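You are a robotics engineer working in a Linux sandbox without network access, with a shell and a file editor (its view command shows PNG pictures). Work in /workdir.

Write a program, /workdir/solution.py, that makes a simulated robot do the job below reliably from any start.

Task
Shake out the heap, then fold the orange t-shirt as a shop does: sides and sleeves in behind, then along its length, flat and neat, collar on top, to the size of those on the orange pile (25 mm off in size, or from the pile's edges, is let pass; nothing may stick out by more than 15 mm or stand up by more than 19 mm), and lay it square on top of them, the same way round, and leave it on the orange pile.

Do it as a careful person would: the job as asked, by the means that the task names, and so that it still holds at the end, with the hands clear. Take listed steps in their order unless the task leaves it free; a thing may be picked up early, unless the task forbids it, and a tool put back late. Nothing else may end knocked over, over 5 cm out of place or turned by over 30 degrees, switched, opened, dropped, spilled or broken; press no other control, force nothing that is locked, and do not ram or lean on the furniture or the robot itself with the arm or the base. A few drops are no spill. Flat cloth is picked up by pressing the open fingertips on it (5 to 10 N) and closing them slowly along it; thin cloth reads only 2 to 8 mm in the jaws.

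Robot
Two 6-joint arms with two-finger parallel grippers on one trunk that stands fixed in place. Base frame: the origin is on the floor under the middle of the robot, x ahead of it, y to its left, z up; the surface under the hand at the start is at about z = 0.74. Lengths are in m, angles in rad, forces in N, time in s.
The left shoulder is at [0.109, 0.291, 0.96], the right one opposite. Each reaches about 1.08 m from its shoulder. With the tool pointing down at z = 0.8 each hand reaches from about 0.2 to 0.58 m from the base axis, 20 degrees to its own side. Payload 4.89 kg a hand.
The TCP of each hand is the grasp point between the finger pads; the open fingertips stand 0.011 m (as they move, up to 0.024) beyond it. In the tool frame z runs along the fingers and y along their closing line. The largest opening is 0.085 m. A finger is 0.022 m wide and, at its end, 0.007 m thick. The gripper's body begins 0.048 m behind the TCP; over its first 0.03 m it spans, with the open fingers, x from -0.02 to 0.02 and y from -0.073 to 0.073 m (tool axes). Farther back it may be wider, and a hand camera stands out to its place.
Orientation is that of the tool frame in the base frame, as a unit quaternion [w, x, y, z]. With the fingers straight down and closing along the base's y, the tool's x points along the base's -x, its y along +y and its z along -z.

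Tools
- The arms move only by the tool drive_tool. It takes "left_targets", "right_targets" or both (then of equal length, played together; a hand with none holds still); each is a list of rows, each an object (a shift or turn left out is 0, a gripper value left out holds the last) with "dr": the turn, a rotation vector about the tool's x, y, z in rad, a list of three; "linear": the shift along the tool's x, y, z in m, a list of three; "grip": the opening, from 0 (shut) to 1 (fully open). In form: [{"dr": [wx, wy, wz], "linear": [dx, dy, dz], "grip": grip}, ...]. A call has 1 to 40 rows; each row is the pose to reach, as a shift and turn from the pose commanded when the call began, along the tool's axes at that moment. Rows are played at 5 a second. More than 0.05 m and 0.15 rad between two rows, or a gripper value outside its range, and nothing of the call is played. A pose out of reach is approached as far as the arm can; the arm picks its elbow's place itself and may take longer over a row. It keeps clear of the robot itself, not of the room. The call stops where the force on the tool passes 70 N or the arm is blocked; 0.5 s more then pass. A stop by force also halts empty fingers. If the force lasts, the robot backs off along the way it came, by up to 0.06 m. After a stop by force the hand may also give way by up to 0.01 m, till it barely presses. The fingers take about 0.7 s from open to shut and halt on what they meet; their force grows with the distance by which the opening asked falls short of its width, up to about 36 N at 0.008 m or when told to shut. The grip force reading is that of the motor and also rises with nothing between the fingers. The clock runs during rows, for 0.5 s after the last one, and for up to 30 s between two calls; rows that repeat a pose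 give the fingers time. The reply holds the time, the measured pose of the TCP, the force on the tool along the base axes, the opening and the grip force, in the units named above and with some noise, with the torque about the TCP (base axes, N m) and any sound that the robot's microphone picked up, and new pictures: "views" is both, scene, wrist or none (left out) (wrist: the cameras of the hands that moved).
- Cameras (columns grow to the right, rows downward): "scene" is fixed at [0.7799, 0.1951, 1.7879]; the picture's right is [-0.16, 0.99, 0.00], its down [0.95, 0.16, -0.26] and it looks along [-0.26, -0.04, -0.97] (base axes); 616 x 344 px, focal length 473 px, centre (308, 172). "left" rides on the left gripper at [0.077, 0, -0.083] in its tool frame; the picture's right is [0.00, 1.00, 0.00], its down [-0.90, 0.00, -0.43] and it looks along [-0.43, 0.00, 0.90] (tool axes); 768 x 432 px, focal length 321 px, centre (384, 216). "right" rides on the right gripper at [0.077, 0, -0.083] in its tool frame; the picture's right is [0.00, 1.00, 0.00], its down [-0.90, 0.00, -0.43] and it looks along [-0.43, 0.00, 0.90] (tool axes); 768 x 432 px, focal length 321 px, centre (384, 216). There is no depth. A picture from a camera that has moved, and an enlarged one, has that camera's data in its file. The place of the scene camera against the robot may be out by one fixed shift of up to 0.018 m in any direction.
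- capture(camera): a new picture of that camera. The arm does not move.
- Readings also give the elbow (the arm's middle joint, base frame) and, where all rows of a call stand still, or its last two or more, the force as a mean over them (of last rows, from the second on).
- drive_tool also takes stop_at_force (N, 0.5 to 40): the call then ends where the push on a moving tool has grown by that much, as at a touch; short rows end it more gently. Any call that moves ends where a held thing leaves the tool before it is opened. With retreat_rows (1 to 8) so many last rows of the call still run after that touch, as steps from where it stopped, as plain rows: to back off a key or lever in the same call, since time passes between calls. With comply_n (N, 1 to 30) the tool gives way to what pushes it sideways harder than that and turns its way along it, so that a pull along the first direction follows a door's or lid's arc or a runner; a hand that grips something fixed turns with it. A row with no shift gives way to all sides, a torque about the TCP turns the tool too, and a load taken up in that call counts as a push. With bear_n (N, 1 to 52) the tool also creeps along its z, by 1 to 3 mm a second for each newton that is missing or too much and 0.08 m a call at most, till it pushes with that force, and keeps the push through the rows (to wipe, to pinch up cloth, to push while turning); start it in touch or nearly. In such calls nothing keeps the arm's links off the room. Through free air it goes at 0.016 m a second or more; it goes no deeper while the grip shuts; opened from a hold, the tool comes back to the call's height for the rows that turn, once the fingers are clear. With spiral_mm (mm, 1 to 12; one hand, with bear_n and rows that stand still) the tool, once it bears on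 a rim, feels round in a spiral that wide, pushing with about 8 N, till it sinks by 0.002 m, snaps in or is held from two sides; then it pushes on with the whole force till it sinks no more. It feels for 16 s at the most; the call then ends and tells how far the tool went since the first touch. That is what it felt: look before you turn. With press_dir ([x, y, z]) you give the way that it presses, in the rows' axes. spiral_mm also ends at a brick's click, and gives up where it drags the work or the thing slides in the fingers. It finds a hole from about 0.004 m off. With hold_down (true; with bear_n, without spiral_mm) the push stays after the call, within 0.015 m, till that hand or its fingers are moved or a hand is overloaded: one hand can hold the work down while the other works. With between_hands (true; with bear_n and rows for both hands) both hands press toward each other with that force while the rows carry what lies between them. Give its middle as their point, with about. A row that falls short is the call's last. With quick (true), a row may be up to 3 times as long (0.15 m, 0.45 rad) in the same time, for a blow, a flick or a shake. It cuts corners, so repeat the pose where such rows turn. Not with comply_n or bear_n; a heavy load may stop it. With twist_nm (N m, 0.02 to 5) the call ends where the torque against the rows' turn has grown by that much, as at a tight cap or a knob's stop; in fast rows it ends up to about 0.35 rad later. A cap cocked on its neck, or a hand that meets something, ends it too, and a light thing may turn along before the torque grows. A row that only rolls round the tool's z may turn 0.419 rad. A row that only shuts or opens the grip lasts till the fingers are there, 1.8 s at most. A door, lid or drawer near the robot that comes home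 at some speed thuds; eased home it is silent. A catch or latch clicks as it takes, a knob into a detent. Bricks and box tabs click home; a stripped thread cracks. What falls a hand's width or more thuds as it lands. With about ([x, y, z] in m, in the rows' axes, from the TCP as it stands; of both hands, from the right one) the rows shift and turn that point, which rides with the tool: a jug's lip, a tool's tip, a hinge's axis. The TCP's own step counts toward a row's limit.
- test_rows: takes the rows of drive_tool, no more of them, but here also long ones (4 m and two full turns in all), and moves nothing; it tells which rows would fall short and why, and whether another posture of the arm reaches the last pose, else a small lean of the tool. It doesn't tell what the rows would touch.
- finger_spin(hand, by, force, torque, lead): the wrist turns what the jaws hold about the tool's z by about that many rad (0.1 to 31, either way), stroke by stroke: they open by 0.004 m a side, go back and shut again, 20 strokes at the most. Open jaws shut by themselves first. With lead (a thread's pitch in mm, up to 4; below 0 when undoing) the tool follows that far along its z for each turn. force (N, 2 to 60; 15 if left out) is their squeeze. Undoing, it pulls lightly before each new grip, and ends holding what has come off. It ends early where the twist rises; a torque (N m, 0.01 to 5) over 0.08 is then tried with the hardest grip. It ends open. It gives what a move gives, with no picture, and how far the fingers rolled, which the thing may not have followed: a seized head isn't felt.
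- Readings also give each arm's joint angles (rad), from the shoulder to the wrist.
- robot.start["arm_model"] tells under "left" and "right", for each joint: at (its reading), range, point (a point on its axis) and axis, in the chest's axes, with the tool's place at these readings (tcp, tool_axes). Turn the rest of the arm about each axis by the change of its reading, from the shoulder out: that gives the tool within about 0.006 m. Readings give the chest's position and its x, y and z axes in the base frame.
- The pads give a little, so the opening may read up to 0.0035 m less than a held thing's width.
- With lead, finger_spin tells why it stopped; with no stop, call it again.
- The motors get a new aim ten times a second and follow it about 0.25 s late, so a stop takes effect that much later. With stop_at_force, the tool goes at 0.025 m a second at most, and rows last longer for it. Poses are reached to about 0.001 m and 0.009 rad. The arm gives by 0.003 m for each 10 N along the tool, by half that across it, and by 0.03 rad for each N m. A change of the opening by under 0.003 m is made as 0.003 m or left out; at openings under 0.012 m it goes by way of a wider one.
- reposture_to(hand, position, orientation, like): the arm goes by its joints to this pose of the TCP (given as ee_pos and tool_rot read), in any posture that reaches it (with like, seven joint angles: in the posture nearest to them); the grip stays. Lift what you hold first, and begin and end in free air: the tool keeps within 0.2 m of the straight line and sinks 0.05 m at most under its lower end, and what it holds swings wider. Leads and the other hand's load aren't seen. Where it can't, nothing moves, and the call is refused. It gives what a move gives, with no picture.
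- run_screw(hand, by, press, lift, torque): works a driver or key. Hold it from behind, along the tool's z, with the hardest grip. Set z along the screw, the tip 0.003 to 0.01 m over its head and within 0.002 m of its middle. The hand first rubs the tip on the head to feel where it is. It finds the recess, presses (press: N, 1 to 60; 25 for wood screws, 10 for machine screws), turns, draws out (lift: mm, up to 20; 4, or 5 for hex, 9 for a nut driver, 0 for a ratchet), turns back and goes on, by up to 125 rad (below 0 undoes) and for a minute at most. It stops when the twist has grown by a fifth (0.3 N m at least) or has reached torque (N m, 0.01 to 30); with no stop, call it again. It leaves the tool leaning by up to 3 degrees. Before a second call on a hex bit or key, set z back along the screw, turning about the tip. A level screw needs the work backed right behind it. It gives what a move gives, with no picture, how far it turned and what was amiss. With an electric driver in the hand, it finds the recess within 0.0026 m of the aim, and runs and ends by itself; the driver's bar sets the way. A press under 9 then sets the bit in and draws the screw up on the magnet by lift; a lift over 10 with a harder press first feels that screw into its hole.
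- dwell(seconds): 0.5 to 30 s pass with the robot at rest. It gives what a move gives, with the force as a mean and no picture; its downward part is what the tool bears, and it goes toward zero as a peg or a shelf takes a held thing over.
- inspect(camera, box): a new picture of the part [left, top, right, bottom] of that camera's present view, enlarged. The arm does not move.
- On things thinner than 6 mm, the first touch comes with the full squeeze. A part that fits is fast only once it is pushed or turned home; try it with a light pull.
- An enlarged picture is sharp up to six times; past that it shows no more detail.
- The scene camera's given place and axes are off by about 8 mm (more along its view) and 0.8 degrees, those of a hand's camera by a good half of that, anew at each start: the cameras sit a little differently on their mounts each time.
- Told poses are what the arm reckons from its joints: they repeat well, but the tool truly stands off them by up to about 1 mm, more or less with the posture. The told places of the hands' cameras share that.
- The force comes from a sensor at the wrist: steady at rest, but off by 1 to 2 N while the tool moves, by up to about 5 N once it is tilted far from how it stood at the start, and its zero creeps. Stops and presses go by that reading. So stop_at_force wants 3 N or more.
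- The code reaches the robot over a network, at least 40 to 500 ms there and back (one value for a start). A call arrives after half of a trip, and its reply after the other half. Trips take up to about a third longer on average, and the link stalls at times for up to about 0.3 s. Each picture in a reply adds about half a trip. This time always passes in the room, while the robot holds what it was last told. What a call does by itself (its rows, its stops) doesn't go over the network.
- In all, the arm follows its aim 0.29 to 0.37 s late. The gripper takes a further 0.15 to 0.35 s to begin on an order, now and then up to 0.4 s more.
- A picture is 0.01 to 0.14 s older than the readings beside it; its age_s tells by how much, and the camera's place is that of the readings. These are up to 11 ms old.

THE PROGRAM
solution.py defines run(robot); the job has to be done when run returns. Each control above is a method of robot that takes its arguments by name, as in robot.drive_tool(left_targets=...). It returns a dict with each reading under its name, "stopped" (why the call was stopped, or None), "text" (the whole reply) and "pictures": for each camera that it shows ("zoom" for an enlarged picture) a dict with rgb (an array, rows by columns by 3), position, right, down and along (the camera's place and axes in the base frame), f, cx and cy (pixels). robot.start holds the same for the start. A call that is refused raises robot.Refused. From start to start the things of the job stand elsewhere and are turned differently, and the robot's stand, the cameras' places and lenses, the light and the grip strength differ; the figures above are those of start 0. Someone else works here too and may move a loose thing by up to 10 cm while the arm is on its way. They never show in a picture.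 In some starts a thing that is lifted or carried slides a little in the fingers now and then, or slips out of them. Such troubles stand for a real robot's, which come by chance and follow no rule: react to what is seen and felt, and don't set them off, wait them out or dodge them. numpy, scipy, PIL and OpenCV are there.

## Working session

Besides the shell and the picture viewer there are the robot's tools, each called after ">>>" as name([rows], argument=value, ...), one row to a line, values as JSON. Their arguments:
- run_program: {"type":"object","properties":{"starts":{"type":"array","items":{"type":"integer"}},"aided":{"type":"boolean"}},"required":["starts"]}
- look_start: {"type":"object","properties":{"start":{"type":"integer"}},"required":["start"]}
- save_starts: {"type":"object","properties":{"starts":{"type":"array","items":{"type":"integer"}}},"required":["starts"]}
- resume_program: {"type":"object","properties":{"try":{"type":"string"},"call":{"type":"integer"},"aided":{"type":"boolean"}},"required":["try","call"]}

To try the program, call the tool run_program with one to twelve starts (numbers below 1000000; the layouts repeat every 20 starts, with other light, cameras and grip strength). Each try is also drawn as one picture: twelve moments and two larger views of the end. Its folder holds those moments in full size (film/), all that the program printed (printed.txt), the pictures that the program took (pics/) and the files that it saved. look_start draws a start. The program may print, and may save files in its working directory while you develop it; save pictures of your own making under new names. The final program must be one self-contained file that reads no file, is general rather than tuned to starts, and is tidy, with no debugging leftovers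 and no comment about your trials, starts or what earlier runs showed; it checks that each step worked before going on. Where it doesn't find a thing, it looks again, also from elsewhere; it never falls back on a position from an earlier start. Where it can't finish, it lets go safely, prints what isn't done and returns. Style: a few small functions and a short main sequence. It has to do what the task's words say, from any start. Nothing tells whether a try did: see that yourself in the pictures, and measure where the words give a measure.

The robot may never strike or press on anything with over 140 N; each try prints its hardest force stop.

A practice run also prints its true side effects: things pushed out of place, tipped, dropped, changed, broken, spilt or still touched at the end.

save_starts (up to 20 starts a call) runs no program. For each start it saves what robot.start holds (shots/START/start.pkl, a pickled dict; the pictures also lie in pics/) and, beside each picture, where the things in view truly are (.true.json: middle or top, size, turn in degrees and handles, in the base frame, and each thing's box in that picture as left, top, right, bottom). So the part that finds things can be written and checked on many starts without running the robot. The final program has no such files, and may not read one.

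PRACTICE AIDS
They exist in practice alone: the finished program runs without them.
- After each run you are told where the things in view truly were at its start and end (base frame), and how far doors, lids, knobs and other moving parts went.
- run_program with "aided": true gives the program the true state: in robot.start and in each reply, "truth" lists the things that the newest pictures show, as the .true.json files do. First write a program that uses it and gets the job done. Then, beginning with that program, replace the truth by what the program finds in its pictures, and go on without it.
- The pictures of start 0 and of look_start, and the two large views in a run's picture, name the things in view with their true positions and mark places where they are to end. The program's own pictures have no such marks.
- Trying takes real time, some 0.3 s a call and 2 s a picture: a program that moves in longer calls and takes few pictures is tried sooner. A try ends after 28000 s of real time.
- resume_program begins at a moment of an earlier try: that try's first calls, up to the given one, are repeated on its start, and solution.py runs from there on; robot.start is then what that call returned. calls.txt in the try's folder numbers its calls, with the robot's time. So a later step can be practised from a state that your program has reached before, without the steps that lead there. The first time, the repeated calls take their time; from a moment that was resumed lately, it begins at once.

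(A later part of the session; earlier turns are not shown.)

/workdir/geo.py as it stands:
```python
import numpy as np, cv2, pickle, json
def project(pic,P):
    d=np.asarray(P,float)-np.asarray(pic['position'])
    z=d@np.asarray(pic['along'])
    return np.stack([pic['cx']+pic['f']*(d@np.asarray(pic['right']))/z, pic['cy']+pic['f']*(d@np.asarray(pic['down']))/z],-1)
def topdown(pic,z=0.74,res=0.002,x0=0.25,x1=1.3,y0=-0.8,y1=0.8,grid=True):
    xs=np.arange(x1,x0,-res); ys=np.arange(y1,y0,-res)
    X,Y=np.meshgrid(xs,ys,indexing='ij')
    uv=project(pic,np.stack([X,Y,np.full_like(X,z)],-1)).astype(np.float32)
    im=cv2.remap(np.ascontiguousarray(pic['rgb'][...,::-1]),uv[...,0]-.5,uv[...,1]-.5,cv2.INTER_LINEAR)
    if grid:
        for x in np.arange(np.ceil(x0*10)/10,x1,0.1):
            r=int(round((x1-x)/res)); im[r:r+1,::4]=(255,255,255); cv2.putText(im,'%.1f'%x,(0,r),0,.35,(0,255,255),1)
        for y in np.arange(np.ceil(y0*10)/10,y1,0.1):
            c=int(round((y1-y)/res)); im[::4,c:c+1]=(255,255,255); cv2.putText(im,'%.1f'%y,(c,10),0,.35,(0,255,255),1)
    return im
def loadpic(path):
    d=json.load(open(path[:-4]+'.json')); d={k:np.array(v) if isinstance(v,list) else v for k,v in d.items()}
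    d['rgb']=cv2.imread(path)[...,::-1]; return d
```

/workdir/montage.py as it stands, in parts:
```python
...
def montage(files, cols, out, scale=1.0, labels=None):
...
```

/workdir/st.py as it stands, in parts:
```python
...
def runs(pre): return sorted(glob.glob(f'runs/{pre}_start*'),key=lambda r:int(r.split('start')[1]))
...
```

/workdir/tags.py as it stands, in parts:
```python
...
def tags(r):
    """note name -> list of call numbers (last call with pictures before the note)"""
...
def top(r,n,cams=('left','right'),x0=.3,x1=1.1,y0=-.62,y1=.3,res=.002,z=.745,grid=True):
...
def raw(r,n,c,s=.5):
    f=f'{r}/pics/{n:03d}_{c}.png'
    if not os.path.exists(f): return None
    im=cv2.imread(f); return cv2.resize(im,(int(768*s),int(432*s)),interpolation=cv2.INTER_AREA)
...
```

```bash
cd /workdir && cat hem.py | head -30; for s in 102 106 112; do echo == $s; grep -n "own\|# front\|# fold line\|# page\|# strip \[\|# packet\|# laid\|# final" runs/014_start$s/log.txt | sed 's/corners.*//' | awk '/# front/{c++} c>=1' | cut -c1-190 | head -34; done
```

```text
import sys,ast
from tags import *
from see import *
for r in runs(sys.argv[1]):
    s=r.split('start')[1]; T,own=tags(r)
    if 'packet laid' not in T: continue
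    L=[l for l in open(r+'/log.txt') if l.startswith('# strip [')][:2]
    F=[]
    for l in L:
        v=[float(x) for x in l[8:].replace('[',' ').replace(']',' ').split()]; F.append(Frame(v[3:5],np.radians(v[7])))
    S=mean_frame(F)
    th=json.load(open(f'shots/{int(s)%20}/pics/000_scene.true.json'))['things']
    B=Frame(th[0]['top'][:2],np.radians(th[0]['yaw']+270))
    def oc(n):
        l=own.get(n); 
        if not l: return None,None
        return np.array(ast.literal_eval(l[4:l.index('neck')].strip())),np.array(ast.literal_eval(l[l.index('corners')+7:].strip()))
    line=s+' '
    for tag,Fr in (('strip seen',S),('packet hangs',S),('final',B)):
        if tag not in T: continue
        o,c=oc(T[tag][0])
        if o is None: continue
        line+=f'| {tag[:6]} hem u '+str(np.int32(1000*Fr.local(o[:2,:2])[:,0]).tolist())+' slv '+str(np.int32(1000*Fr.local(o[2:,:2])[:,0]).tolist())
        if tag=='packet hangs': line+=' v '+str(np.int32(1000*Fr.local(o[:,:2])[:,1]).tolist())
        else: line+=' c '+str(sorted(np.int32(1000*Fr.local(c[:,:2]))[np.argsort(Fr.local(c[:,:2])[:,1])][:2,0].tolist()))
    print(line)
== 102
204:# front [ 0.718 -0.531] 91.416
206:# fold line [ 0.582 -0.474] [0.61  0.092] 0.74
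208:      own [[0.935, 0.153, 0.744], [0.506, 0.126, 0.754], [0.355, -0.381, 0.749], [0.751, -0.367, 0.742]] neck [0.714, -0.517, 0.742] top 0.763 
210:      own [[0.935, 0.153, 0.744], [0.506, 0.126, 0.754], [0.355, -0.381, 0.749], [0.751, -0.367, 0.742]] neck [0.714, -0.517, 0.742] top 0.763 
212:      own [[0.935, 0.153, 0.744], [0.573, 0.132, 0.752], [0.406, -0.411, 0.749], [0.751, -0.367, 0.741]] neck [0.714, -0.518, 0.742] top 0.77 
214:      own [[0.936, 0.153, 0.744], [0.573, 0.132, 0.752], [0.406, -0.411, 0.749], [0.751, -0.367, 0.741]] neck [0.713, -0.517, 0.742] top 0.781 
217:      own [[0.674, 0.134, 0.929], [0.618, 0.121, 1.191], [0.611, -0.43, 1.055], [0.648, -0.397, 0.808]] neck [0.632, -0.522, 1.164] top 1.293 
220:      own [[0.63, 0.134, 0.925], [0.616, 0.12, 1.19], [0.606, -0.43, 1.056], [0.626, -0.399, 0.808]] neck [0.634, -0.521, 1.164] top 1.294 
222:      own [[0.634, 0.134, 0.924], [0.615, 0.125, 1.19], [0.61, -0.428, 1.059], [0.626, -0.398, 0.809]] neck [0.632, -0.526, 1.164] top 1.294 
224:      own [[0.63, 0.135, 0.923], [0.614, 0.13, 1.189], [0.614, -0.423, 1.063], [0.625, -0.397, 0.81]] neck [0.633, -0.53, 1.163] top 1.294 
226:      own [[0.634, 0.135, 0.922], [0.612, 0.132, 1.188], [0.613, -0.42, 1.067], [0.624, -0.397, 0.812]] neck [0.633, -0.534, 1.163] top 1.294 
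228:      own [[0.635, 0.135, 0.923], [0.613, 0.132, 1.189], [0.612, -0.416, 1.072], [0.621, -0.394, 0.814]] neck [0.633, -0.537, 1.163] top 1.294 
231:      own [[0.96, 0.155, 0.904], [0.967, 0.149, 1.163], [0.927, -0.393, 1.048], [0.985, -0.371, 0.788]] neck [0.97, -0.513, 1.137] top 1.265 
233:      own [[0.811, 0.163, 0.742], [0.547, 0.143, 0.782], [0.659, -0.386, 0.741], [0.93, -0.368, 0.741]] neck [0.582, -0.511, 0.742] top 0.82 
234:# laid
236:      own [[0.81, 0.163, 0.742], [0.537, 0.144, 0.762], [0.659, -0.386, 0.741], [0.93, -0.368, 0.741]] neck [0.581, -0.509, 0.742] top 0.806 
238:      own [[0.81, 0.163, 0.742], [0.537, 0.144, 0.762], [0.659, -0.386, 0.741], [0.93, -0.368, 0.741]] neck [0.581, -0.509, 0.742] top 0.806 
241:# front [ 0.584 -0.526] 90.676
243:# fold line [ 0.719 -0.464] [0.718 0.111] 0.74
245:      own [[0.81, 0.163, 0.742], [0.537, 0.144, 0.762], [0.659, -0.386, 0.741], [0.93, -0.368, 0.741]] neck [0.581, -0.509, 0.742] top 0.806 
247:      own [[0.81, 0.163, 0.742], [0.537, 0.144, 0.762], [0.659, -0.386, 0.741], [0.93, -0.368, 0.741]] neck [0.581, -0.509, 0.742] top 0.806 
249:      own [[0.749, 0.164, 0.742], [0.537, 0.144, 0.761], [0.659, -0.386, 0.741], [0.882, -0.388, 0.742]] neck [0.583, -0.509, 0.742] top 0.805 
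251:      own [[0.741, 0.163, 0.742], [0.537, 0.144, 0.761], [0.659, -0.386, 0.741], [0.881, -0.388, 0.742]] neck [0.582, -0.509, 0.743] top 0.805 
254:      own [[0.741, 0.163, 0.742], [0.537, 0.144, 0.761], [0.659, -0.386, 0.741], [0.881, -0.388, 0.742]] neck [0.582, -0.509, 0.743] top 0.805 
256:      own [[0.742, 0.164, 0.742], [0.537, 0.144, 0.761], [0.659, -0.386, 0.741], [0.875, -0.383, 0.742]] neck [0.581, -0.511, 0.742] top 0.805 
258:      own [[0.742, 0.164, 0.742], [0.537, 0.144, 0.761], [0.659, -0.387, 0.741], [0.87, -0.378, 0.742]] neck [0.581, -0.512, 0.742] top 0.805 
261:      own [[0.514, 0.165, 0.904], [0.536, 0.145, 0.759], [0.66, -0.386, 0.741], [0.529, -0.38, 0.785]] neck [0.49, -0.512, 0.861] top 0.988 
262:# page up
264:      own [[0.643, 0.158, 0.762], [0.534, 0.146, 0.758], [0.664, -0.386, 0.741], [0.53, -0.38, 0.748]] neck [0.592, -0.513, 0.742] top 0.8 
265:# page down
267:      own [[0.637, 0.159, 0.76], [0.534, 0.146, 0.757], [0.666, -0.378, 0.741], [0.531, -0.376, 0.749]] neck [0.595, -0.507, 0.742] top 0.8 
269:      own [[0.637, 0.159, 0.76], [0.534, 0.146, 0.757], [0.666, -0.378, 0.741], [0.531, -0.376, 0.749]] neck [0.595, -0.507, 0.742] top 0.8 
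272:      own [[0.637, 0.159, 0.76], [0.534, 0.146, 0.757], [0.666, -0.378, 0.741], [0.531, -0.376, 0.749]] neck [0.595, -0.507, 0.742] top 0.8 
275:      own [[0.637, 0.159, 0.76], [0.534, 0.146, 0.757], [0.666, -0.378, 0.741], [0.531, -0.376, 0.749]] neck [0.595, -0.507, 0.742] top 0.8 
== 106
273:# front [ 0.717 -0.487] 91.103
275:# fold line [ 0.582 -0.419] [0.626 0.119] 0.74
277:      own [[0.929, 0.194, 0.743], [0.541, 0.184, 0.745], [0.439, -0.337, 0.741], [0.754, -0.299, 0.742]] neck [0.718, -0.459, 0.742] top 0.77 
279:      own [[0.929, 0.194, 0.743], [0.541, 0.184, 0.745], [0.439, -0.337, 0.741], [0.754, -0.299, 0.742]] neck [0.718, -0.459, 0.742] top 0.77 
281:      own [[0.929, 0.194, 0.744], [0.604, 0.176, 0.753], [0.456, -0.348, 0.741], [0.754, -0.299, 0.742]] neck [0.718, -0.459, 0.742] top 0.779 
283:      own [[0.93, 0.194, 0.744], [0.598, 0.178, 0.744], [0.456, -0.348, 0.741], [0.754, -0.299, 0.742]] neck [0.719, -0.46, 0.742] top 0.79 
286:      own [[0.682, 0.18, 0.937], [0.612, 0.145, 1.215], [0.63, -0.401, 1.056], [0.677, -0.345, 0.801]] neck [0.65, -0.474, 1.15] top 1.297 
289:      own [[0.662, 0.183, 0.935], [0.613, 0.145, 1.215], [0.628, -0.401, 1.056], [0.639, -0.346, 0.799]] neck [0.646, -0.474, 1.15] top 1.296 
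291:      own [[0.663, 0.183, 0.933], [0.613, 0.149, 1.214], [0.628, -0.4, 1.059], [0.638, -0.346, 0.801]] neck [0.647, -0.478, 1.15] top 1.296 
293:      own [[0.664, 0.184, 0.933], [0.612, 0.154, 1.214], [0.628, -0.395, 1.062], [0.639, -0.344, 0.802]] neck [0.647, -0.482, 1.149] top 1.296 
295:      own [[0.664, 0.184, 0.932], [0.61, 0.159, 1.212], [0.629, -0.391, 1.066], [0.638, -0.343, 0.804]] neck [0.646, -0.486, 1.149] top 1.296 
297:      own [[0.667, 0.184, 0.93], [0.607, 0.163, 1.211], [0.627, -0.387, 1.071], [0.636, -0.342, 0.806]] neck [0.645, -0.489, 1.149] top 1.295 
300:      own [[0.997, 0.204, 0.909], [0.968, 0.175, 1.174], [0.914, -0.365, 1.051], [1.019, -0.322, 0.784]] neck [0.981, -0.467, 1.127] top 1.267 
302:      own [[0.798, 0.211, 0.742], [0.486, 0.174, 0.742], [0.657, -0.36, 0.741], [0.93, -0.324, 0.745]] neck [0.586, -0.469, 0.742] top 0.778 
303:# laid
305:      own [[0.798, 0.211, 0.742], [0.487, 0.173, 0.742], [0.657, -0.36, 0.741], [0.93, -0.324, 0.745]] neck [0.586, -0.467, 0.742] top 0.775 
307:      own [[0.798, 0.211, 0.742], [0.487, 0.173, 0.742], [0.657, -0.36, 0.741], [0.93, -0.324, 0.745]] neck [0.586, -0.467, 0.742] top 0.775 
310:# front [ 0.581 -0.491] 91.184
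312:# fold line [ 0.713 -0.429] [0.716 0.147] 0.74
314:      own [[0.798, 0.211, 0.742], [0.487, 0.173, 0.742], [0.657, -0.36, 0.741], [0.93, -0.324, 0.745]] neck [0.586, -0.467, 0.742] top 0.775 
316:      own [[0.798, 0.211, 0.742], [0.487, 0.173, 0.742], [0.657, -0.36, 0.741], [0.93, -0.324, 0.745]] neck [0.586, -0.467, 0.742] top 0.774 
318:      own [[0.754, 0.186, 0.764], [0.487, 0.173, 0.742], [0.657, -0.36, 0.741], [0.884, -0.342, 0.745]] neck [0.588, -0.467, 0.742] top 0.776 
320:      own [[0.754, 0.187, 0.761], [0.487, 0.173, 0.742], [0.657, -0.36, 0.741], [0.882, -0.342, 0.745]] neck [0.587, -0.468, 0.742] top 0.785 
323:      own [[0.754, 0.187, 0.761], [0.487, 0.173, 0.742], [0.657, -0.36, 0.741], [0.882, -0.342, 0.745]] neck [0.587, -0.468, 0.742] top 0.785 
325:      own [[0.755, 0.184, 0.765], [0.487, 0.173, 0.742], [0.657, -0.36, 0.741], [0.877, -0.337, 0.745]] neck [0.585, -0.47, 0.742] top 0.784 
328:      own [[0.546, 0.191, 0.909], [0.49, 0.17, 0.742], [0.658, -0.359, 0.742], [0.515, -0.334, 0.771]] neck [0.474, -0.468, 0.871] top 0.99 
329:# page up
331:      own [[0.692, 0.176, 0.748], [0.49, 0.17, 0.742], [0.667, -0.359, 0.741], [0.521, -0.332, 0.746]] neck [0.592, -0.472, 0.742] top 0.778 
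333:# page down
335:      own [[0.703, 0.175, 0.755], [0.494, 0.169, 0.742], [0.668, -0.356, 0.741], [0.522, -0.332, 0.746]] neck [0.6, -0.469, 0.742] top 0.785 
337:      own [[0.703, 0.175, 0.755], [0.494, 0.169, 0.742], [0.668, -0.356, 0.741], [0.522, -0.332, 0.746]] neck [0.6, -0.469, 0.742] top 0.785 
340:      own [[0.703, 0.175, 0.755], [0.494, 0.169, 0.742], [0.668, -0.356, 0.741], [0.522, -0.332, 0.746]] neck [0.6, -0.469, 0.742] top 0.785 
343:      own [[0.703, 0.175, 0.755], [0.494, 0.169, 0.742], [0.668, -0.356, 0.741], [0.522, -0.332, 0.746]] neck [0.6, -0.469, 0.742] top 0.785 
348:# strip [0.258 0.269 0.278] [ 0.588 -0.495] [ 0.584 -0.123] 90.645
== 112
204:# front [ 0.729 -0.462] 90.91
206:# fold line [ 0.595 -0.395] [0.621 0.171] 0.785
208:      own [[0.941, 0.236, 0.742], [0.512, 0.184, 0.793], [0.434, -0.3, 0.752], [0.749, -0.283, 0.749]] neck [0.722, -0.432, 0.742] top 0.803 
210:      own [[0.941, 0.236, 0.742], [0.512, 0.184, 0.793], [0.434, -0.3, 0.752], [0.749, -0.283, 0.749]] neck [0.722, -0.432, 0.742] top 0.803 
212:      own [[0.941, 0.236, 0.742], [0.578, 0.199, 0.798], [0.43, -0.306, 0.75], [0.749, -0.283, 0.749]] neck [0.723, -0.432, 0.742] top 0.814 
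214:      own [[0.941, 0.236, 0.742], [0.579, 0.197, 0.798], [0.43, -0.306, 0.75], [0.749, -0.283, 0.749]] neck [0.723, -0.432, 0.742] top 0.825 
217:      own [[0.655, 0.214, 0.929], [0.61, 0.173, 1.193], [0.604, -0.352, 1.052], [0.637, -0.322, 0.809]] neck [0.641, -0.442, 1.164] top 1.292 
220:      own [[0.65, 0.217, 0.929], [0.611, 0.174, 1.193], [0.602, -0.352, 1.053], [0.647, -0.321, 0.809]] neck [0.638, -0.442, 1.164] top 1.292 
222:      own [[0.636, 0.217, 0.928], [0.611, 0.178, 1.192], [0.6, -0.35, 1.055], [0.639, -0.32, 0.809]] neck [0.636, -0.446, 1.163] top 1.291 
224:      own [[0.632, 0.216, 0.928], [0.614, 0.184, 1.192], [0.616, -0.349, 1.056], [0.636, -0.32, 0.812]] neck [0.636, -0.451, 1.163] top 1.292 
226:      own [[0.626, 0.216, 0.927], [0.617, 0.19, 1.191], [0.62, -0.345, 1.059], [0.635, -0.318, 0.813]] neck [0.635, -0.455, 1.162] top 1.292 
228:      own [[0.63, 0.215, 0.927], [0.62, 0.195, 1.187], [0.623, -0.342, 1.063], [0.634, -0.318, 0.815]] neck [0.635, -0.46, 1.162] top 1.292 
231:      own [[0.994, 0.233, 0.904], [0.926, 0.216, 1.162], [0.914, -0.32, 1.033], [1.044, -0.297, 0.804]] neck [0.932, -0.432, 1.136] top 1.261 
233:      own [[0.774, 0.226, 0.782], [0.503, 0.221, 0.787], [0.621, -0.316, 0.741], [0.88, -0.296, 0.741]] neck [0.533, -0.436, 0.742] top 0.82 
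234:# laid
236:      own [[0.773, 0.226, 0.783], [0.504, 0.218, 0.787], [0.621, -0.315, 0.741], [0.88, -0.296, 0.741]] neck [0.533, -0.434, 0.742] top 0.809 
238:      own [[0.773, 0.226, 0.783], [0.504, 0.218, 0.787], [0.621, -0.315, 0.741], [0.88, -0.296, 0.741]] neck [0.533, -0.434, 0.742] top 0.809 
241:# front [ 0.539 -0.462] 91.119
243:# fold line [ 0.68  -0.394] [0.671 0.176] 0.785
245:      own [[0.773, 0.226, 0.783], [0.504, 0.218, 0.787], [0.621, -0.315, 0.741], [0.88, -0.296, 0.741]] neck [0.533, -0.434, 0.742] top 0.809 
247:      own [[0.773, 0.226, 0.783], [0.504, 0.218, 0.787], [0.621, -0.315, 0.741], [0.88, -0.296, 0.741]] neck [0.533, -0.434, 0.742] top 0.809 
249:      own [[0.715, 0.229, 0.798], [0.504, 0.218, 0.787], [0.622, -0.315, 0.743], [0.833, -0.321, 0.741]] neck [0.534, -0.434, 0.742] top 0.815 
251:      own [[0.715, 0.229, 0.798], [0.504, 0.217, 0.787], [0.622, -0.315, 0.743], [0.83, -0.321, 0.741]] neck [0.533, -0.434, 0.742] top 0.826 
254:      own [[0.715, 0.229, 0.798], [0.504, 0.217, 0.787], [0.622, -0.315, 0.743], [0.83, -0.321, 0.741]] neck [0.533, -0.434, 0.742] top 0.826 
256:      own [[0.717, 0.23, 0.798], [0.504, 0.217, 0.787], [0.621, -0.316, 0.743], [0.827, -0.32, 0.741]] neck [0.531, -0.435, 0.742] top 0.827 
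258:      own [[0.72, 0.229, 0.798], [0.503, 0.217, 0.787], [0.621, -0.316, 0.741], [0.823, -0.316, 0.741]] neck [0.53, -0.436, 0.742] top 0.827 
261:      own [[0.462, 0.231, 0.934], [0.504, 0.216, 0.787], [0.624, -0.314, 0.746], [0.488, -0.308, 0.793]] neck [0.461, -0.433, 0.839] top 1.036 
262:# page up
264:      own [[0.58, 0.227, 0.787], [0.504, 0.215, 0.787], [0.633, -0.317, 0.741], [0.513, -0.311, 0.745]] neck [0.543, -0.433, 0.749] top 0.821 
265:# page down
267:      own [[0.581, 0.224, 0.787], [0.504, 0.213, 0.787], [0.633, -0.313, 0.741], [0.513, -0.31, 0.745]] neck [0.543, -0.432, 0.75] top 0.808 
269:      own [[0.581, 0.224, 0.787], [0.504, 0.213, 0.787], [0.633, -0.313, 0.741], [0.513, -0.31, 0.745]] neck [0.543, -0.432, 0.75] top 0.808 
272:      own [[0.581, 0.224, 0.787], [0.504, 0.213, 0.787], [0.633, -0.313, 0.741], [0.513, -0.31, 0.745]] neck [0.543, -0.432, 0.75] top 0.808 
275:      own [[0.581, 0.224, 0.787], [0.504, 0.213, 0.787], [0.633, -0.313, 0.741], [0.513, -0.31, 0.745]] neck [0.543, -0.432, 0.75] top 0.808 
```

```bash
cd /workdir && cat > diags.py <<'E'
import sys
from tags import *
ims=[];lab=[]
for r in runs(sys.argv[1]):
    s=r.split('start')[1]
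    if sys.argv[2]!='all' and s not in sys.argv[2].split(','): continue
    T,own=tags(r); D=[l.split()[2:6] for l in open(r+'/log.txt') if l.startswith('# diag')]
    for n,d in zip(T.get('diag',[]),D):
        if len(sys.argv)>4 and d[2]=='True': continue
        ims.append(top(r,n,cams=('right',),x0=.28,x1=1.05,y0=-.68,y1=.3,res=.0028,grid=False)); lab.append(f'{s} {n} {d[0]} {d[2]}')
montage(ims,int(sys.argv[3]),'v/a.png',labels=lab)
E
python diags.py 015 200,201,203,206,208,214,218,219 5
```

```text
(no output)
```

View /workdir/v/a.png

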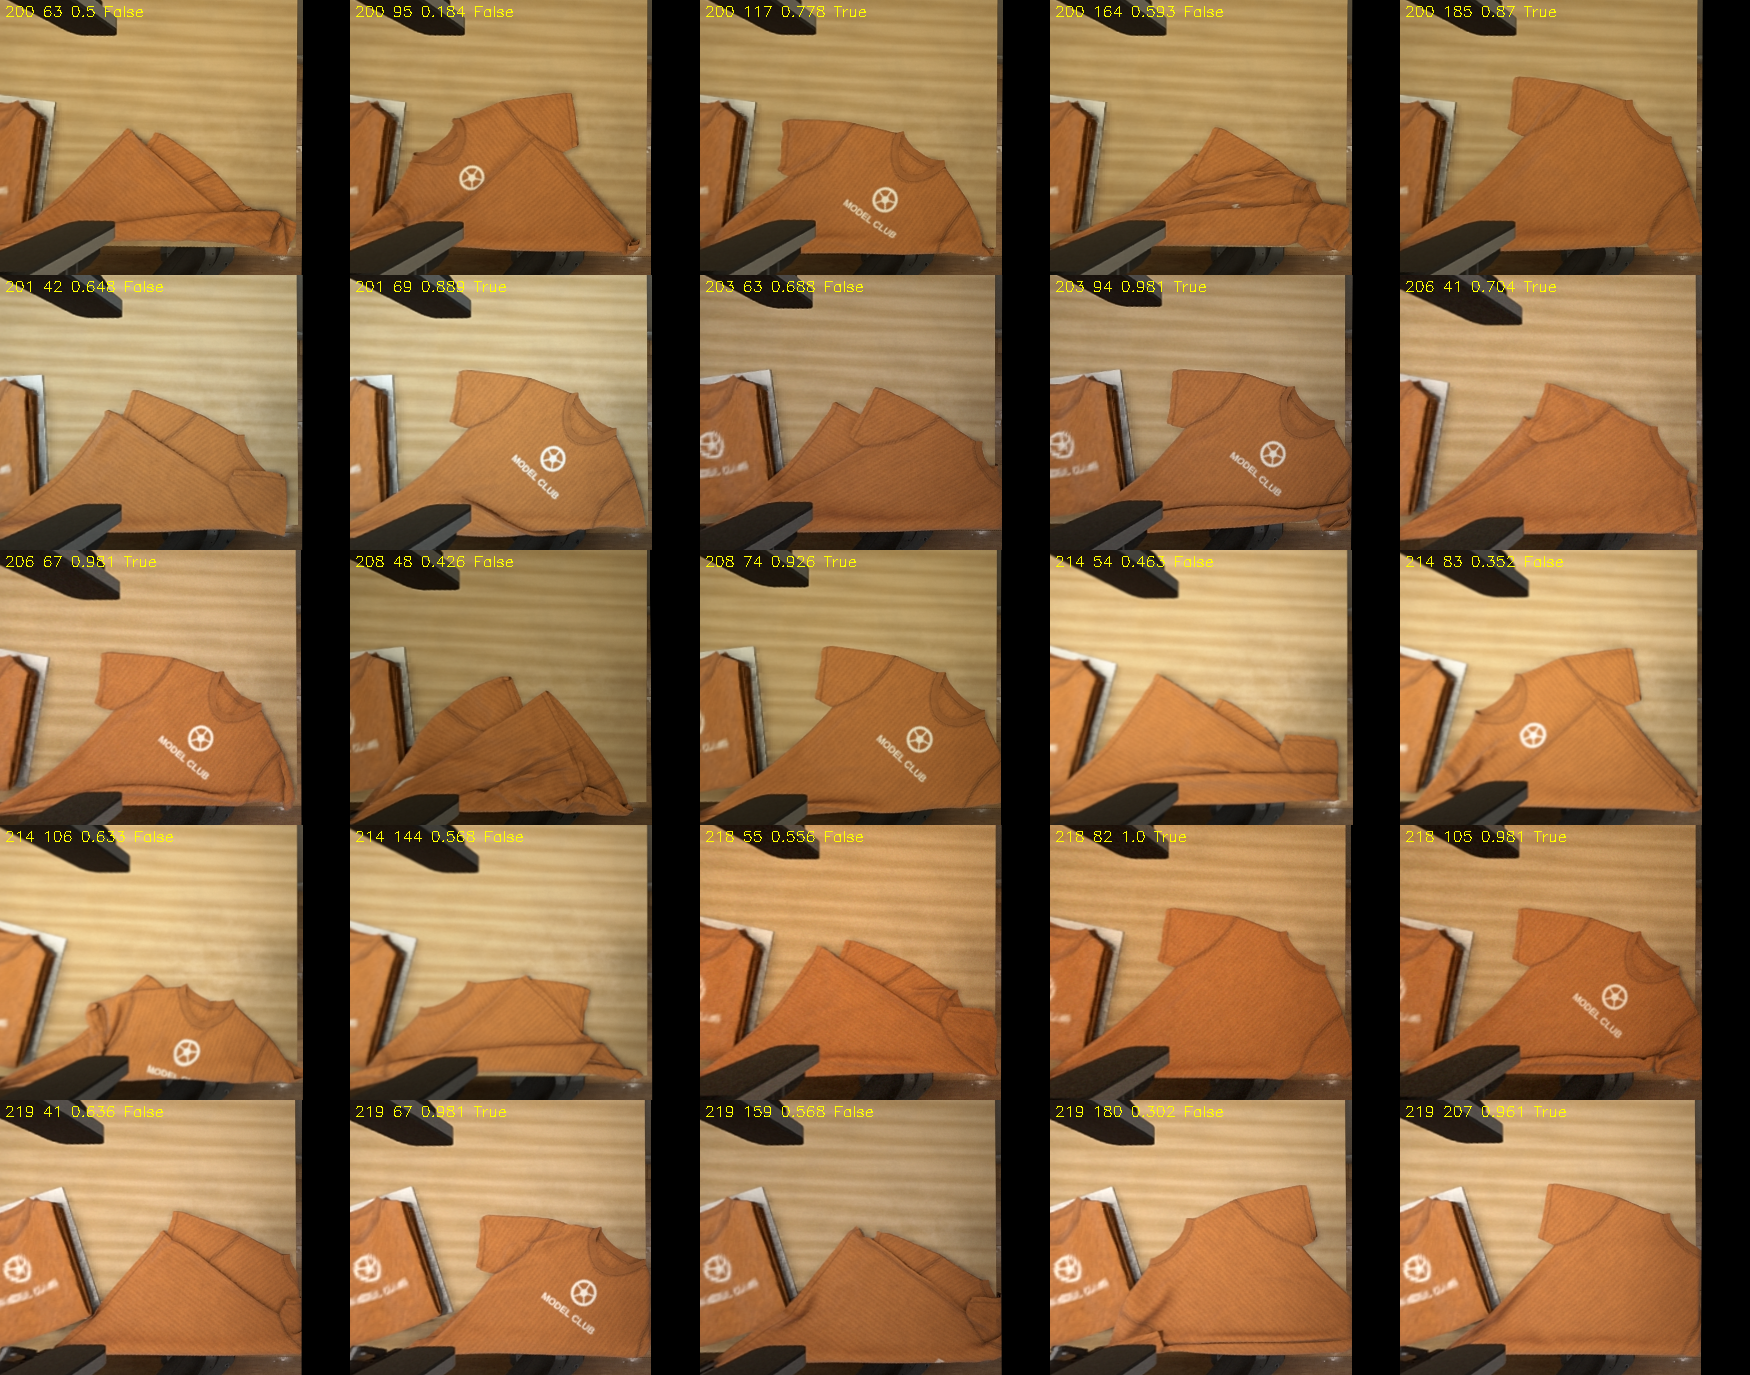

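```bash
cd /workdir && cat > seq.py <<'E'
import sys
from tags import *
# python seq.py RUN start first last cols scale cams
r=[x for x in runs(sys.argv[1]) if x.endswith('start'+sys.argv[2])][0]
ims=[];lab=[]
for n in range(int(sys.argv[3]),int(sys.argv[4])+1):
    for c in sys.argv[7].split(','):
        im=raw(r,n,c,float(sys.argv[6]))
        if im is not None: ims.append(im); lab.append(f'{n} {c}')
montage(ims,int(sys.argv[5]),'v/a.png',labels=lab)
E
python seq.py 015 214 83 107 5 0.48 scene,left,right; awk '/# diag 0.352/{f=1} f{print} /# diag 0.633/{exit}' runs/015_start214/log.txt | cut -c1-190
```

```text
# diag 0.352 127.713 False 0 [0.314 0.275]
[3376 t=196.9] l [0.375, 0.182, 0.866] F[-0.3, -0.4, -0.7] g3.6/42 r [0.751, -0.322, 0.834] F[-0.1, 0.4, 0.2] g42.8/0   
[3407 t=198.4] l [0.375, 0.182, 0.866] F[0.0, -0.4, -0.9] g3.6/43 r [0.754, -0.322, 0.774] F[-0.3, 0.1, 0.7] g42.8/0   
[3501 t=202.8] l [0.375, 0.182, 0.866] F[0.0, -0.5, -0.9] g3.6/43 r [0.755, -0.312, 0.767] F[-0.1, -1.8, 5.5] g5.6/6   
[3554 t=205.9] l [0.375, 0.182, 0.866] F[0.1, -0.3, -0.8] g3.6/43 r [0.754, -0.312, 0.778] F[-0.4, 0.6, -0.5] g3.6/43  PIC 
# pinched {'right': 4.9}
[3610 t=208.8] l [0.56, 0.209, 1.151] F[-1.1, -3.2, -0.8] g3.6/43 r [0.558, -0.191, 1.25] F[0.1, 1.4, -1.7] g3.6/43  PIC 
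[3686 t=213.1] l [0.501, 0.24, 1.019] F[0.9, -4.7, -0.7] g85.2/0 r [0.561, -0.121, 1.66] F[0.8, 0.9, -2.2] g3.6/42   
# hang right length 0.766
[3759 t=218.2] l [0.558, -0.141, 0.931] F[-0.4, 0.1, -0.8] g85.2/0 r [0.562, -0.441, 1.336] F[1.3, 1.0, -1.4] g3.6/42  PIC 
# chart 8
# tip [ 0.602 -0.163]
[3800 t=220.9] l [0.602, -0.162, 0.833] F[-0.8, -0.1, -0.2] g43.2/0 r [0.562, -0.442, 1.336] F[1.1, 1.1, -1.6] g3.6/43   
[3821 t=222.5] l [0.602, -0.163, 0.774] F[-0.7, 0.0, 0.1] g43.2/0 r [0.562, -0.441, 1.336] F[1.1, 1.2, -1.4] g3.6/43   
[3889 t=226.9] l [0.612, -0.164, 0.767] F[-3.4, 0.1, 7.2] g3.2/43 r [0.562, -0.441, 1.336] F[1.0, 1.1, -1.6] g3.6/43   
[3935 t=229.3] l [0.612, -0.164, 0.779] F[-0.7, 0.2, -0.9] g3.2/42 r [0.562, -0.441, 1.336] F[1.0, 1.6, -1.5] g3.6/43  PIC 
# pinched {'left': 4.5}
[4021 t=233.4] l [0.584, 0.162, 1.261] F[-0.8, -1.4, -1.2] g3.2/42 r [0.587, -0.536, 1.26] F[-0.6, 1.4, -0.5] g3.2/43  PIC 
# hanging
[4098 t=237.1] l [0.585, 0.162, 1.26] F[-1.1, -1.6, -1.2] g3.2/41 r [0.587, -0.536, 1.26] F[-0.3, 1.6, -0.5] g3.6/43   
[4120 t=239.1] l [0.585, 0.162, 1.26] F[-0.9, -1.3, -1.2] g3.2/42 r [0.587, -0.536, 1.26] F[0.0, 1.3, -0.7] g3.6/42   
[4143 t=241.1] l [0.585, 0.172, 1.261] F[-0.9, -1.8, -1.2] g3.2/42 r [0.587, -0.546, 1.26] F[0.0, 2.8, -0.9] g3.6/44   
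[4169 t=243.1] l [0.585, 0.181, 1.261] F[-0.9, -2.7, -1.1] g3.2/42 r [0.587, -0.556, 1.26] F[-0.5, 3.3, -0.5] g3.6/43   
# taut 0.737 [0.0, 0.8, 1.5]
[4237 t=245.5] l [0.886, 0.203, 1.23] F[-1.2, -3.5, 0.0] g3.2/42 r [0.886, -0.536, 1.229] F[-0.3, 3.4, -1.0] g3.6/43  PIC 
[4368 t=250.9] l [0.377, 0.2, 0.863] F[-0.1, -1.8, -0.8] g3.2/42 r [0.376, -0.534, 0.819] F[0.0, 2.4, -0.1] g3.6/43  PIC 
# laid
[4412 t=254.8] l [0.377, 0.2, 0.863] F[-0.2, 0.0, -0.8] g3.2/42 r [0.376, -0.535, 0.919] F[-0.1, 0.7, -0.2] g29.6/0   
[4440 t=257.2] l [0.377, 0.2, 0.863] F[-0.3, -0.6, -0.5] g3.2/42 r [0.661, -0.38, 1.249] F[-0.6, 0.3, -0.2] g85.2/0  PIC 
# looked
# chart 9
# diag 0.633 127.377 False 0 [0.234 0.204]
```

View /workdir/v/a.png

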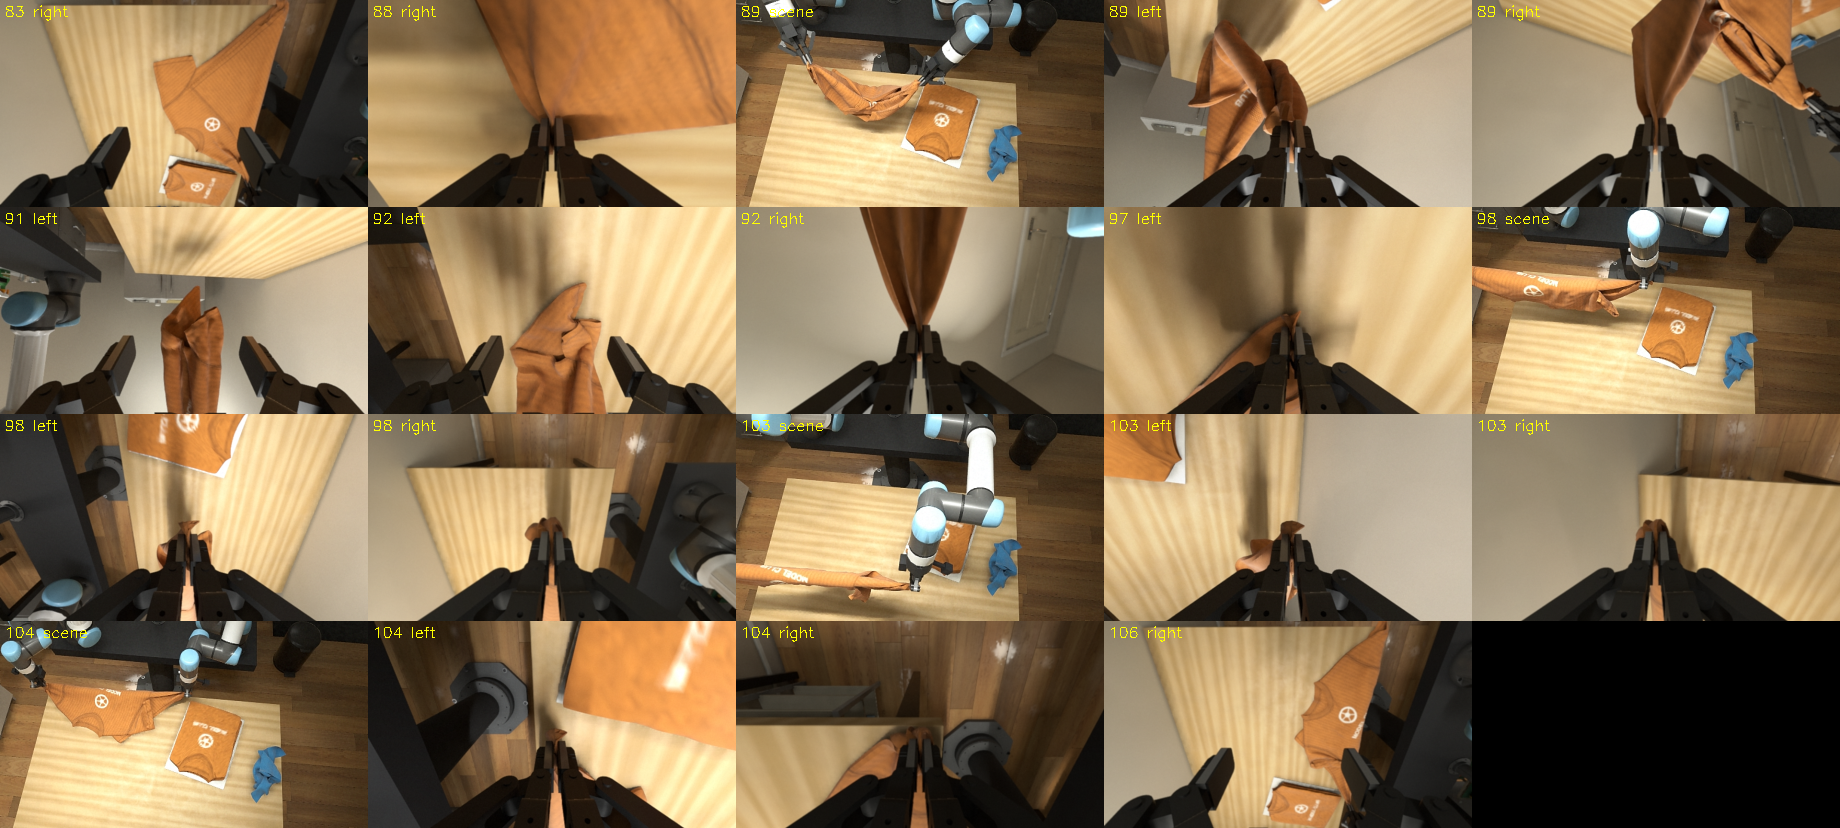

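```bash
cd /workdir && python seq.py 015 200 105 136 6 0.4 scene,right && cp v/a.png v/b.png && python seq.py 015 204 130 185 7 0.36 scene,left,right; awk '/# diag 0.778/{f=1} f{print} /TROUBLE/{if(f)exit}' runs/015_start200/log.txt | cut -c1-190;  awk '/# check/{f=1} f{print}' runs/015_start204/log.txt | cut -c1-170
```

```text
# diag 0.778 139.63 True 894 [0.274 0.278]
[4398 t=253.4] l [0.387, 0.19, 0.866] F[0.1, -0.7, -0.1] g3.9/33 r [0.678, -0.149, 0.834] F[0.1, 0.4, 0.3] g42.3/0   
[4410 t=254.7] l [0.387, 0.191, 0.866] F[0.1, -0.5, 0.0] g3.9/33 r [0.68, -0.148, 0.773] F[0.2, -0.6, 0.2] g42.3/0   
[4462 t=258.7] l [0.387, 0.191, 0.866] F[0.3, -0.1, 0.2] g3.9/32 r [0.674, -0.155, 0.766] F[1.3, 1.9, 5.9] g4.8/5   
[4488 t=260.7] l [0.387, 0.191, 0.866] F[0.4, 0.3, -0.2] g3.9/32 r [0.673, -0.156, 0.777] F[-0.2, 0.3, -0.2] g4.8/5  PIC 
# pinched {'right': 4.9}
[4531 t=263.8] l [0.554, 0.081, 1.34] F[0.0, -2.7, -0.4] g3.9/33 r [0.503, -0.432, 1.341] F[0.9, 3.4, -1.1] g4.8/4  PIC 
# hanging
[4550 t=265.8] l [0.555, 0.081, 1.34] F[-0.2, -2.8, -0.4] g3.9/32 r [0.503, -0.432, 1.34] F[1.3, 2.6, -1.1] g4.8/4   
[4565 t=267.4] l [0.555, 0.088, 1.34] F[-0.1, -4.8, -0.2] g3.9/33 r [0.502, -0.44, 1.34] F[0.4, 5.3, -1.2] g4.4/4   
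# taut 0.53 [0.0, 2.0]
[4596 t=269.3] l [0.405, 0.094, 1.31] F[-0.3, -4.5, -0.5] g3.9/33 r [0.351, -0.433, 1.309] F[0.7, 5.0, -0.2] g4.4/4  PIC 
[4682 t=273.8] l [0.932, 0.095, 0.794] F[-0.4, -3.7, 0.7] g3.9/32 r [0.877, -0.432, 0.791] F[0.1, 4.0, 0.5] g4.4/4  PIC 
# laid
[4736 t=277.7] l [0.933, 0.097, 0.89] F[0.2, 0.1, 0.2] g29.9/0 r [0.877, -0.435, 0.889] F[-0.5, 0.4, -0.3] g29.7/0   
[4740 t=280.7] l [0.621, 0.091, 1.251] F[0.4, 0.2, 0.2] g85.1/0 r [0.62, -0.458, 1.25] F[0.5, 0.4, -0.4] g85.1/0  PIC 
# looked
# chart 11
# front [ 0.766 -0.46 ] 98.958
# side -1 [-225, -220, -216, -211, -206, -200, -194, -186, -175, -150, 0, 0]
# TROUBLE Trouble("the shirt's side is not straight")
# check [ 5.32  -8.262] 6.037 [20 23 26 30] 0.829
# TROUBLE Trouble("the shirt sticks out over the pile's edge")
[4399 t=273.0] l [0.449, 0.65, 1.249] F[-0.1, 0.4, -0.9] g85.1/0 r [0.56, -0.12, 1.25] F[0.5, 0.6, 0.4] g84.7/0  PIC 
# looked
[4402 t=275.2] l [0.449, 0.65, 1.249] F[-0.7, -0.2, -0.7] g85.1/0 r [0.576, 0.303, 0.879] F[1.0, 0.5, 0.1] g42.9/0   
[4413 t=276.4] l [0.449, 0.65, 1.249] F[-0.8, 0.0, -0.3] g85.1/0 r [0.577, 0.302, 0.819] F[0.6, 0.2, 1.9] g42.9/0   
[4484 t=280.4] l [0.449, 0.65, 1.249] F[-0.7, 0.4, -0.4] g85.1/0 r [0.568, 0.302, 0.816] F[3.8, 2.5, 5.6] g5.5/4   
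[4542 t=282.9] l [0.449, 0.65, 1.249] F[-0.6, 0.1, -0.4] g85.1/0 r [0.566, 0.302, 0.827] F[0.7, 1.3, -0.3] g2.9/32  PIC 
# pinched {'right': 3.9}
[4640 t=287.1] l [0.5, 0.241, 1.019] F[-0.2, 1.2, -3.2] g85.1/0 r [0.558, -0.12, 1.45] F[1.2, -0.1, -2.1] g2.9/32   
# hang right length 0.55
[4704 t=291.5] l [0.559, -0.14, 0.931] F[-0.5, -0.3, -0.2] g85.1/0 r [0.56, -0.44, 1.12] F[1.8, -0.3, -2.1] g2.9/32  PIC 
# chart 11
# tip [ 0.544 -0.163]
[4725 t=293.4] l [0.544, -0.163, 0.833] F[-0.1, -0.4, -0.2] g43.1/0 r [0.56, -0.439, 1.12] F[2.4, 0.2, -1.9] g2.9/32   
[4738 t=294.5] l [0.545, -0.163, 0.774] F[0.6, -0.1, 0.4] g43.1/0 r [0.56, -0.439, 1.12] F[2.4, 0.0, -1.8] g2.9/32   
[4792 t=298.4] l [0.555, -0.164, 0.768] F[-1.7, 0.8, 7.2] g7.7/7 r [0.56, -0.439, 1.12] F[2.0, 0.2, -1.7] g2.9/32   
[4819 t=300.3] l [0.555, -0.164, 0.78] F[0.6, -0.5, -0.2] g6.8/5 r [0.56, -0.439, 1.12] F[1.8, 0.4, -2.2] g2.9/32  PIC 
# pinched {'left': 6.9}
[4854 t=302.7] l [0.561, -0.047, 1.25] F[-0.8, -0.6, -3.3] g6.8/4 r [0.56, -0.45, 1.15] F[0.9, 0.2, -1.4] g2.9/32  PIC 
[4890 t=304.6] l [0.561, -0.066, 1.355] F[-0.1, 0.2, -2.1] g0.0/18 r [0.545, -0.458, 1.117] F[1.2, 0.1, -0.9] g85.1/0 stopped in row 5 (left hand): the held thing left th
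# TROUBLE Trouble('stopped in row 5 (left hand): the held thing left the tool; the commanded pose is now the measured one')
[4901 t=306.6] l [0.6, 0.35, 1.25] F[0.0, 0.0, -0.1] g85.1/0 r [0.62, -0.48, 1.25] F[0.9, 0.4, 1.2] g85.1/0  PIC 
# looked
# chart 12
# heap [ 0.587 -0.175] [ 0.589 -0.202]
[4903 t=308.2] l [0.599, 0.35, 1.25] F[-0.1, 0.1, -0.4] g85.1/0 r [0.588, -0.201, 0.94] F[0.0, 0.6, 0.3] g59.2/0   
[4907 t=309.8] l [0.6, 0.35, 1.25] F[0.1, 0.4, -0.3] g85.1/0 r [0.59, -0.202, 0.81] F[0.7, 0.6, 0.4] g59.2/0   
[4920 t=313.0] l [0.6, 0.35, 1.25] F[0.1, 0.4, -0.5] g85.1/0 r [0.59, -0.202, 0.818] F[1.2, 0.8, 0.0] g0.0/26   
# grabbed
[4924 t=315.1] l [0.601, 0.35, 1.25] F[0.1, 0.8, -0.2] g85.1/0 r [0.619, -0.481, 1.249] F[0.9, -0.5, -0.1] g85.1/0  PIC 
# looked
# chart 13
[4927 t=317.4] l [0.6, 0.35, 1.25] F[-0.1, -0.2, -0.8] g85.1/0 r [0.588, -0.176, 0.834] F[0.6, 0.3, 0.7] g42.5/0   
[4934 t=318.5] l [0.6, 0.35, 1.25] F[0.4, 0.8, 0.0] g85.1/0 r [0.588, -0.176, 0.774] F[0.6, 0.7, 2.0] g42.5/0   
[4987 t=322.4] l [0.6, 0.35, 1.25] F[0.5, 0.9, -0.3] g85.1/0 r [0.581, -0.17, 0.77] F[1.7, -0.9, 6.2] g7.9/9   
[5011 t=324.4] l [0.6, 0.35, 1.25] F[0.5, 0.8, -0.4] g85.1/0 r [0.58, -0.169, 0.782] F[0.6, 0.8, -0.1] g7.3/7  PIC 
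# pinched {'right': 7.5}
[5054 t=327.9] l [0.5, 0.239, 1.02] F[0.0, 0.9, -2.4] g85.1/0 r [0.563, -0.119, 1.45] F[1.8, -0.1, -2.7] g6.8/5   
# hang right length 0.41
[5114 t=332.2] l [0.56, -0.14, 0.932] F[-0.4, 0.4, -0.6] g85.1/0 r [0.565, -0.438, 0.98] F[1.5, -0.4, -1.8] g6.8/5  PIC 
# chart 14
# tip [ 0.574 -0.197]
[5152 t=334.6] l [0.56, 0.28, 1.15] F[-0.2, -0.1, -0.6] g85.1/0 r [0.56, -0.38, 0.86] F[0.3, 0.4, 0.1] g6.8/5   
[5185 t=337.4] l [0.56, 0.28, 1.15] F[0.0, -1.0, -0.5] g85.1/0 r [0.56, -0.381, 0.959] F[1.4, -0.2, -0.5] g29.7/0   
[5199 t=339.3] l [0.56, 0.28, 1.151] F[-0.3, 0.5, -0.4] g85.1/0 r [0.574, -0.196, 0.834] F[1.2, 0.4, -0.1] g42.9/0   
[5206 t=340.4] l [0.56, 0.28, 1.151] F[-0.5, 0.7, -0.2] g85.1/0 r [0.575, -0.197, 0.775] F[0.3, 0.5, 0.9] g42.9/0   
[5273 t=344.3] l [0.56, 0.28, 1.151] F[-0.4, 0.7, -0.3] g85.1/0 r [0.566, -0.197, 0.773] F[0.8, -0.3, 8.2] g8.8/32   
[5307 t=346.3] l [0.56, 0.28, 1.15] F[-0.2, 0.8, -0.3] g85.1/0 r [0.565, -0.197, 0.785] F[0.5, 0.7, 0.2] g8.4/31  PIC 
# pinched {'right': 9.3}
[5385 t=350.9] l [0.5, 0.24, 1.02] F[-0.5, 1.1, -2.5] g85.1/0 r [0.559, -0.117, 1.66] F[2.8, 0.0, -4.6] g7.9/29   
# hang right length 0.658
[5446 t=354.9] l [0.56, -0.141, 0.931] F[-0.3, 0.0, -0.2] g85.1/0 r [0.558, -0.438, 1.227] F[2.5, -0.7, -3.1] g7.9/29  PIC 
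# chart 15
# tip [ 0.642 -0.153]
[5474 t=357.0] l [0.642, -0.153, 0.834] F[-0.5, 0.7, 0.0] g42.5/0 r [0.558, -0.438, 1.227] F[3.4, -0.5, -4.1] g7.9/29   
[5487 t=358.1] l [0.643, -0.154, 0.775] F[0.2, 0.3, -0.1] g42.5/0 r [0.558, -0.438, 1.227] F[3.2, -0.2, -4.1] g7.9/29   
[5560 t=362.7] l [0.653, -0.154, 0.768] F[0.3, 1.6, 7.9] g6.8/10 r [0.558, -0.438, 1.227] F[2.9, -0.1, -4.2] g7.9/29   
[5596 t=364.6] l [0.652, -0.153, 0.778] F[0.5, 0.5, -0.1] g5.9/8 r [0.558, -0.438, 1.227] F[3.1, -0.3, -4.1] g7.9/29  PIC 
# pinched {'left': 6.2}
[5637 t=366.8] l [0.559, -0.05, 1.249] F[-0.8, -0.3, -3.7] g4.8/32 r [0.56, -0.45, 1.151] F[0.8, 1.0, -0.5] g7.7/29  PIC 
[5684 t=370.1] l [0.558, -0.12, 1.66] F[-0.5, 1.3, -5.0] g4.8/31 r [0.5, -0.48, 1.02] F[1.2, 0.3, -1.7] g85.1/0   
# hang left length 0.688
[5737 t=374.1] l [0.56, 0.2, 1.259] F[-1.1, 0.7, -3.6] g4.8/32 r [0.561, -0.1, 0.929] F[0.3, 0.4, 0.0] g85.1/0  PIC 
# chart 16
# tip [ 0.578 -0.078]
[5757 t=376.1] l [0.561, 0.201, 1.259] F[-0.3, 0.2, -3.9] g4.8/32 r [0.577, -0.079, 0.834] F[0.5, 0.6, 0.1] g42.9/0   
[5768 t=377.2] l [0.56, 0.201, 1.259] F[0.0, 0.4, -4.4] g4.8/32 r [0.578, -0.078, 0.774] F[0.2, 0.3, 1.6] g42.9/0   
[5824 t=381.1] l [0.561, 0.201, 1.259] F[-0.4, 0.5, -4.5] g4.8/32 r [0.57, -0.078, 0.771] F[3.0, 1.1, 7.2] g8.4/16   
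[5852 t=383.1] l [0.561, 0.201, 1.259] F[-0.5, 0.5, -4.3] g4.8/31 r [0.567, -0.078, 0.783] F[-0.1, 0.4, -0.1] g7.9/15  PIC 
# pinched {'right': 8.3}
[5887 t=385.4] l [0.559, 0.21, 1.15] F[-0.5, 0.9, -2.3] g4.8/32 r [0.56, -0.193, 1.25] F[1.3, 0.4, -1.9] g6.8/10  PIC 
[5933 t=387.8] l [0.512, 0.233, 1.046] F[-0.5, 0.7, -1.9] g84.7/0 r [0.558, -0.136, 1.578] F[2.6, -0.6, -2.4] g0.0/26 stopped in row 8 (right hand): the held thing left t
# TROUBLE Trouble('stopped in row 8 (right hand): the held thing left the tool; the commanded pose is now the measured one')
[5948 t=389.6] l [0.551, 0.35, 1.25] F[0.0, -0.5, -0.5] g84.7/0 r [0.55, -0.35, 1.25] F[0.4, 0.5, 0.1] g85.1/0   
```

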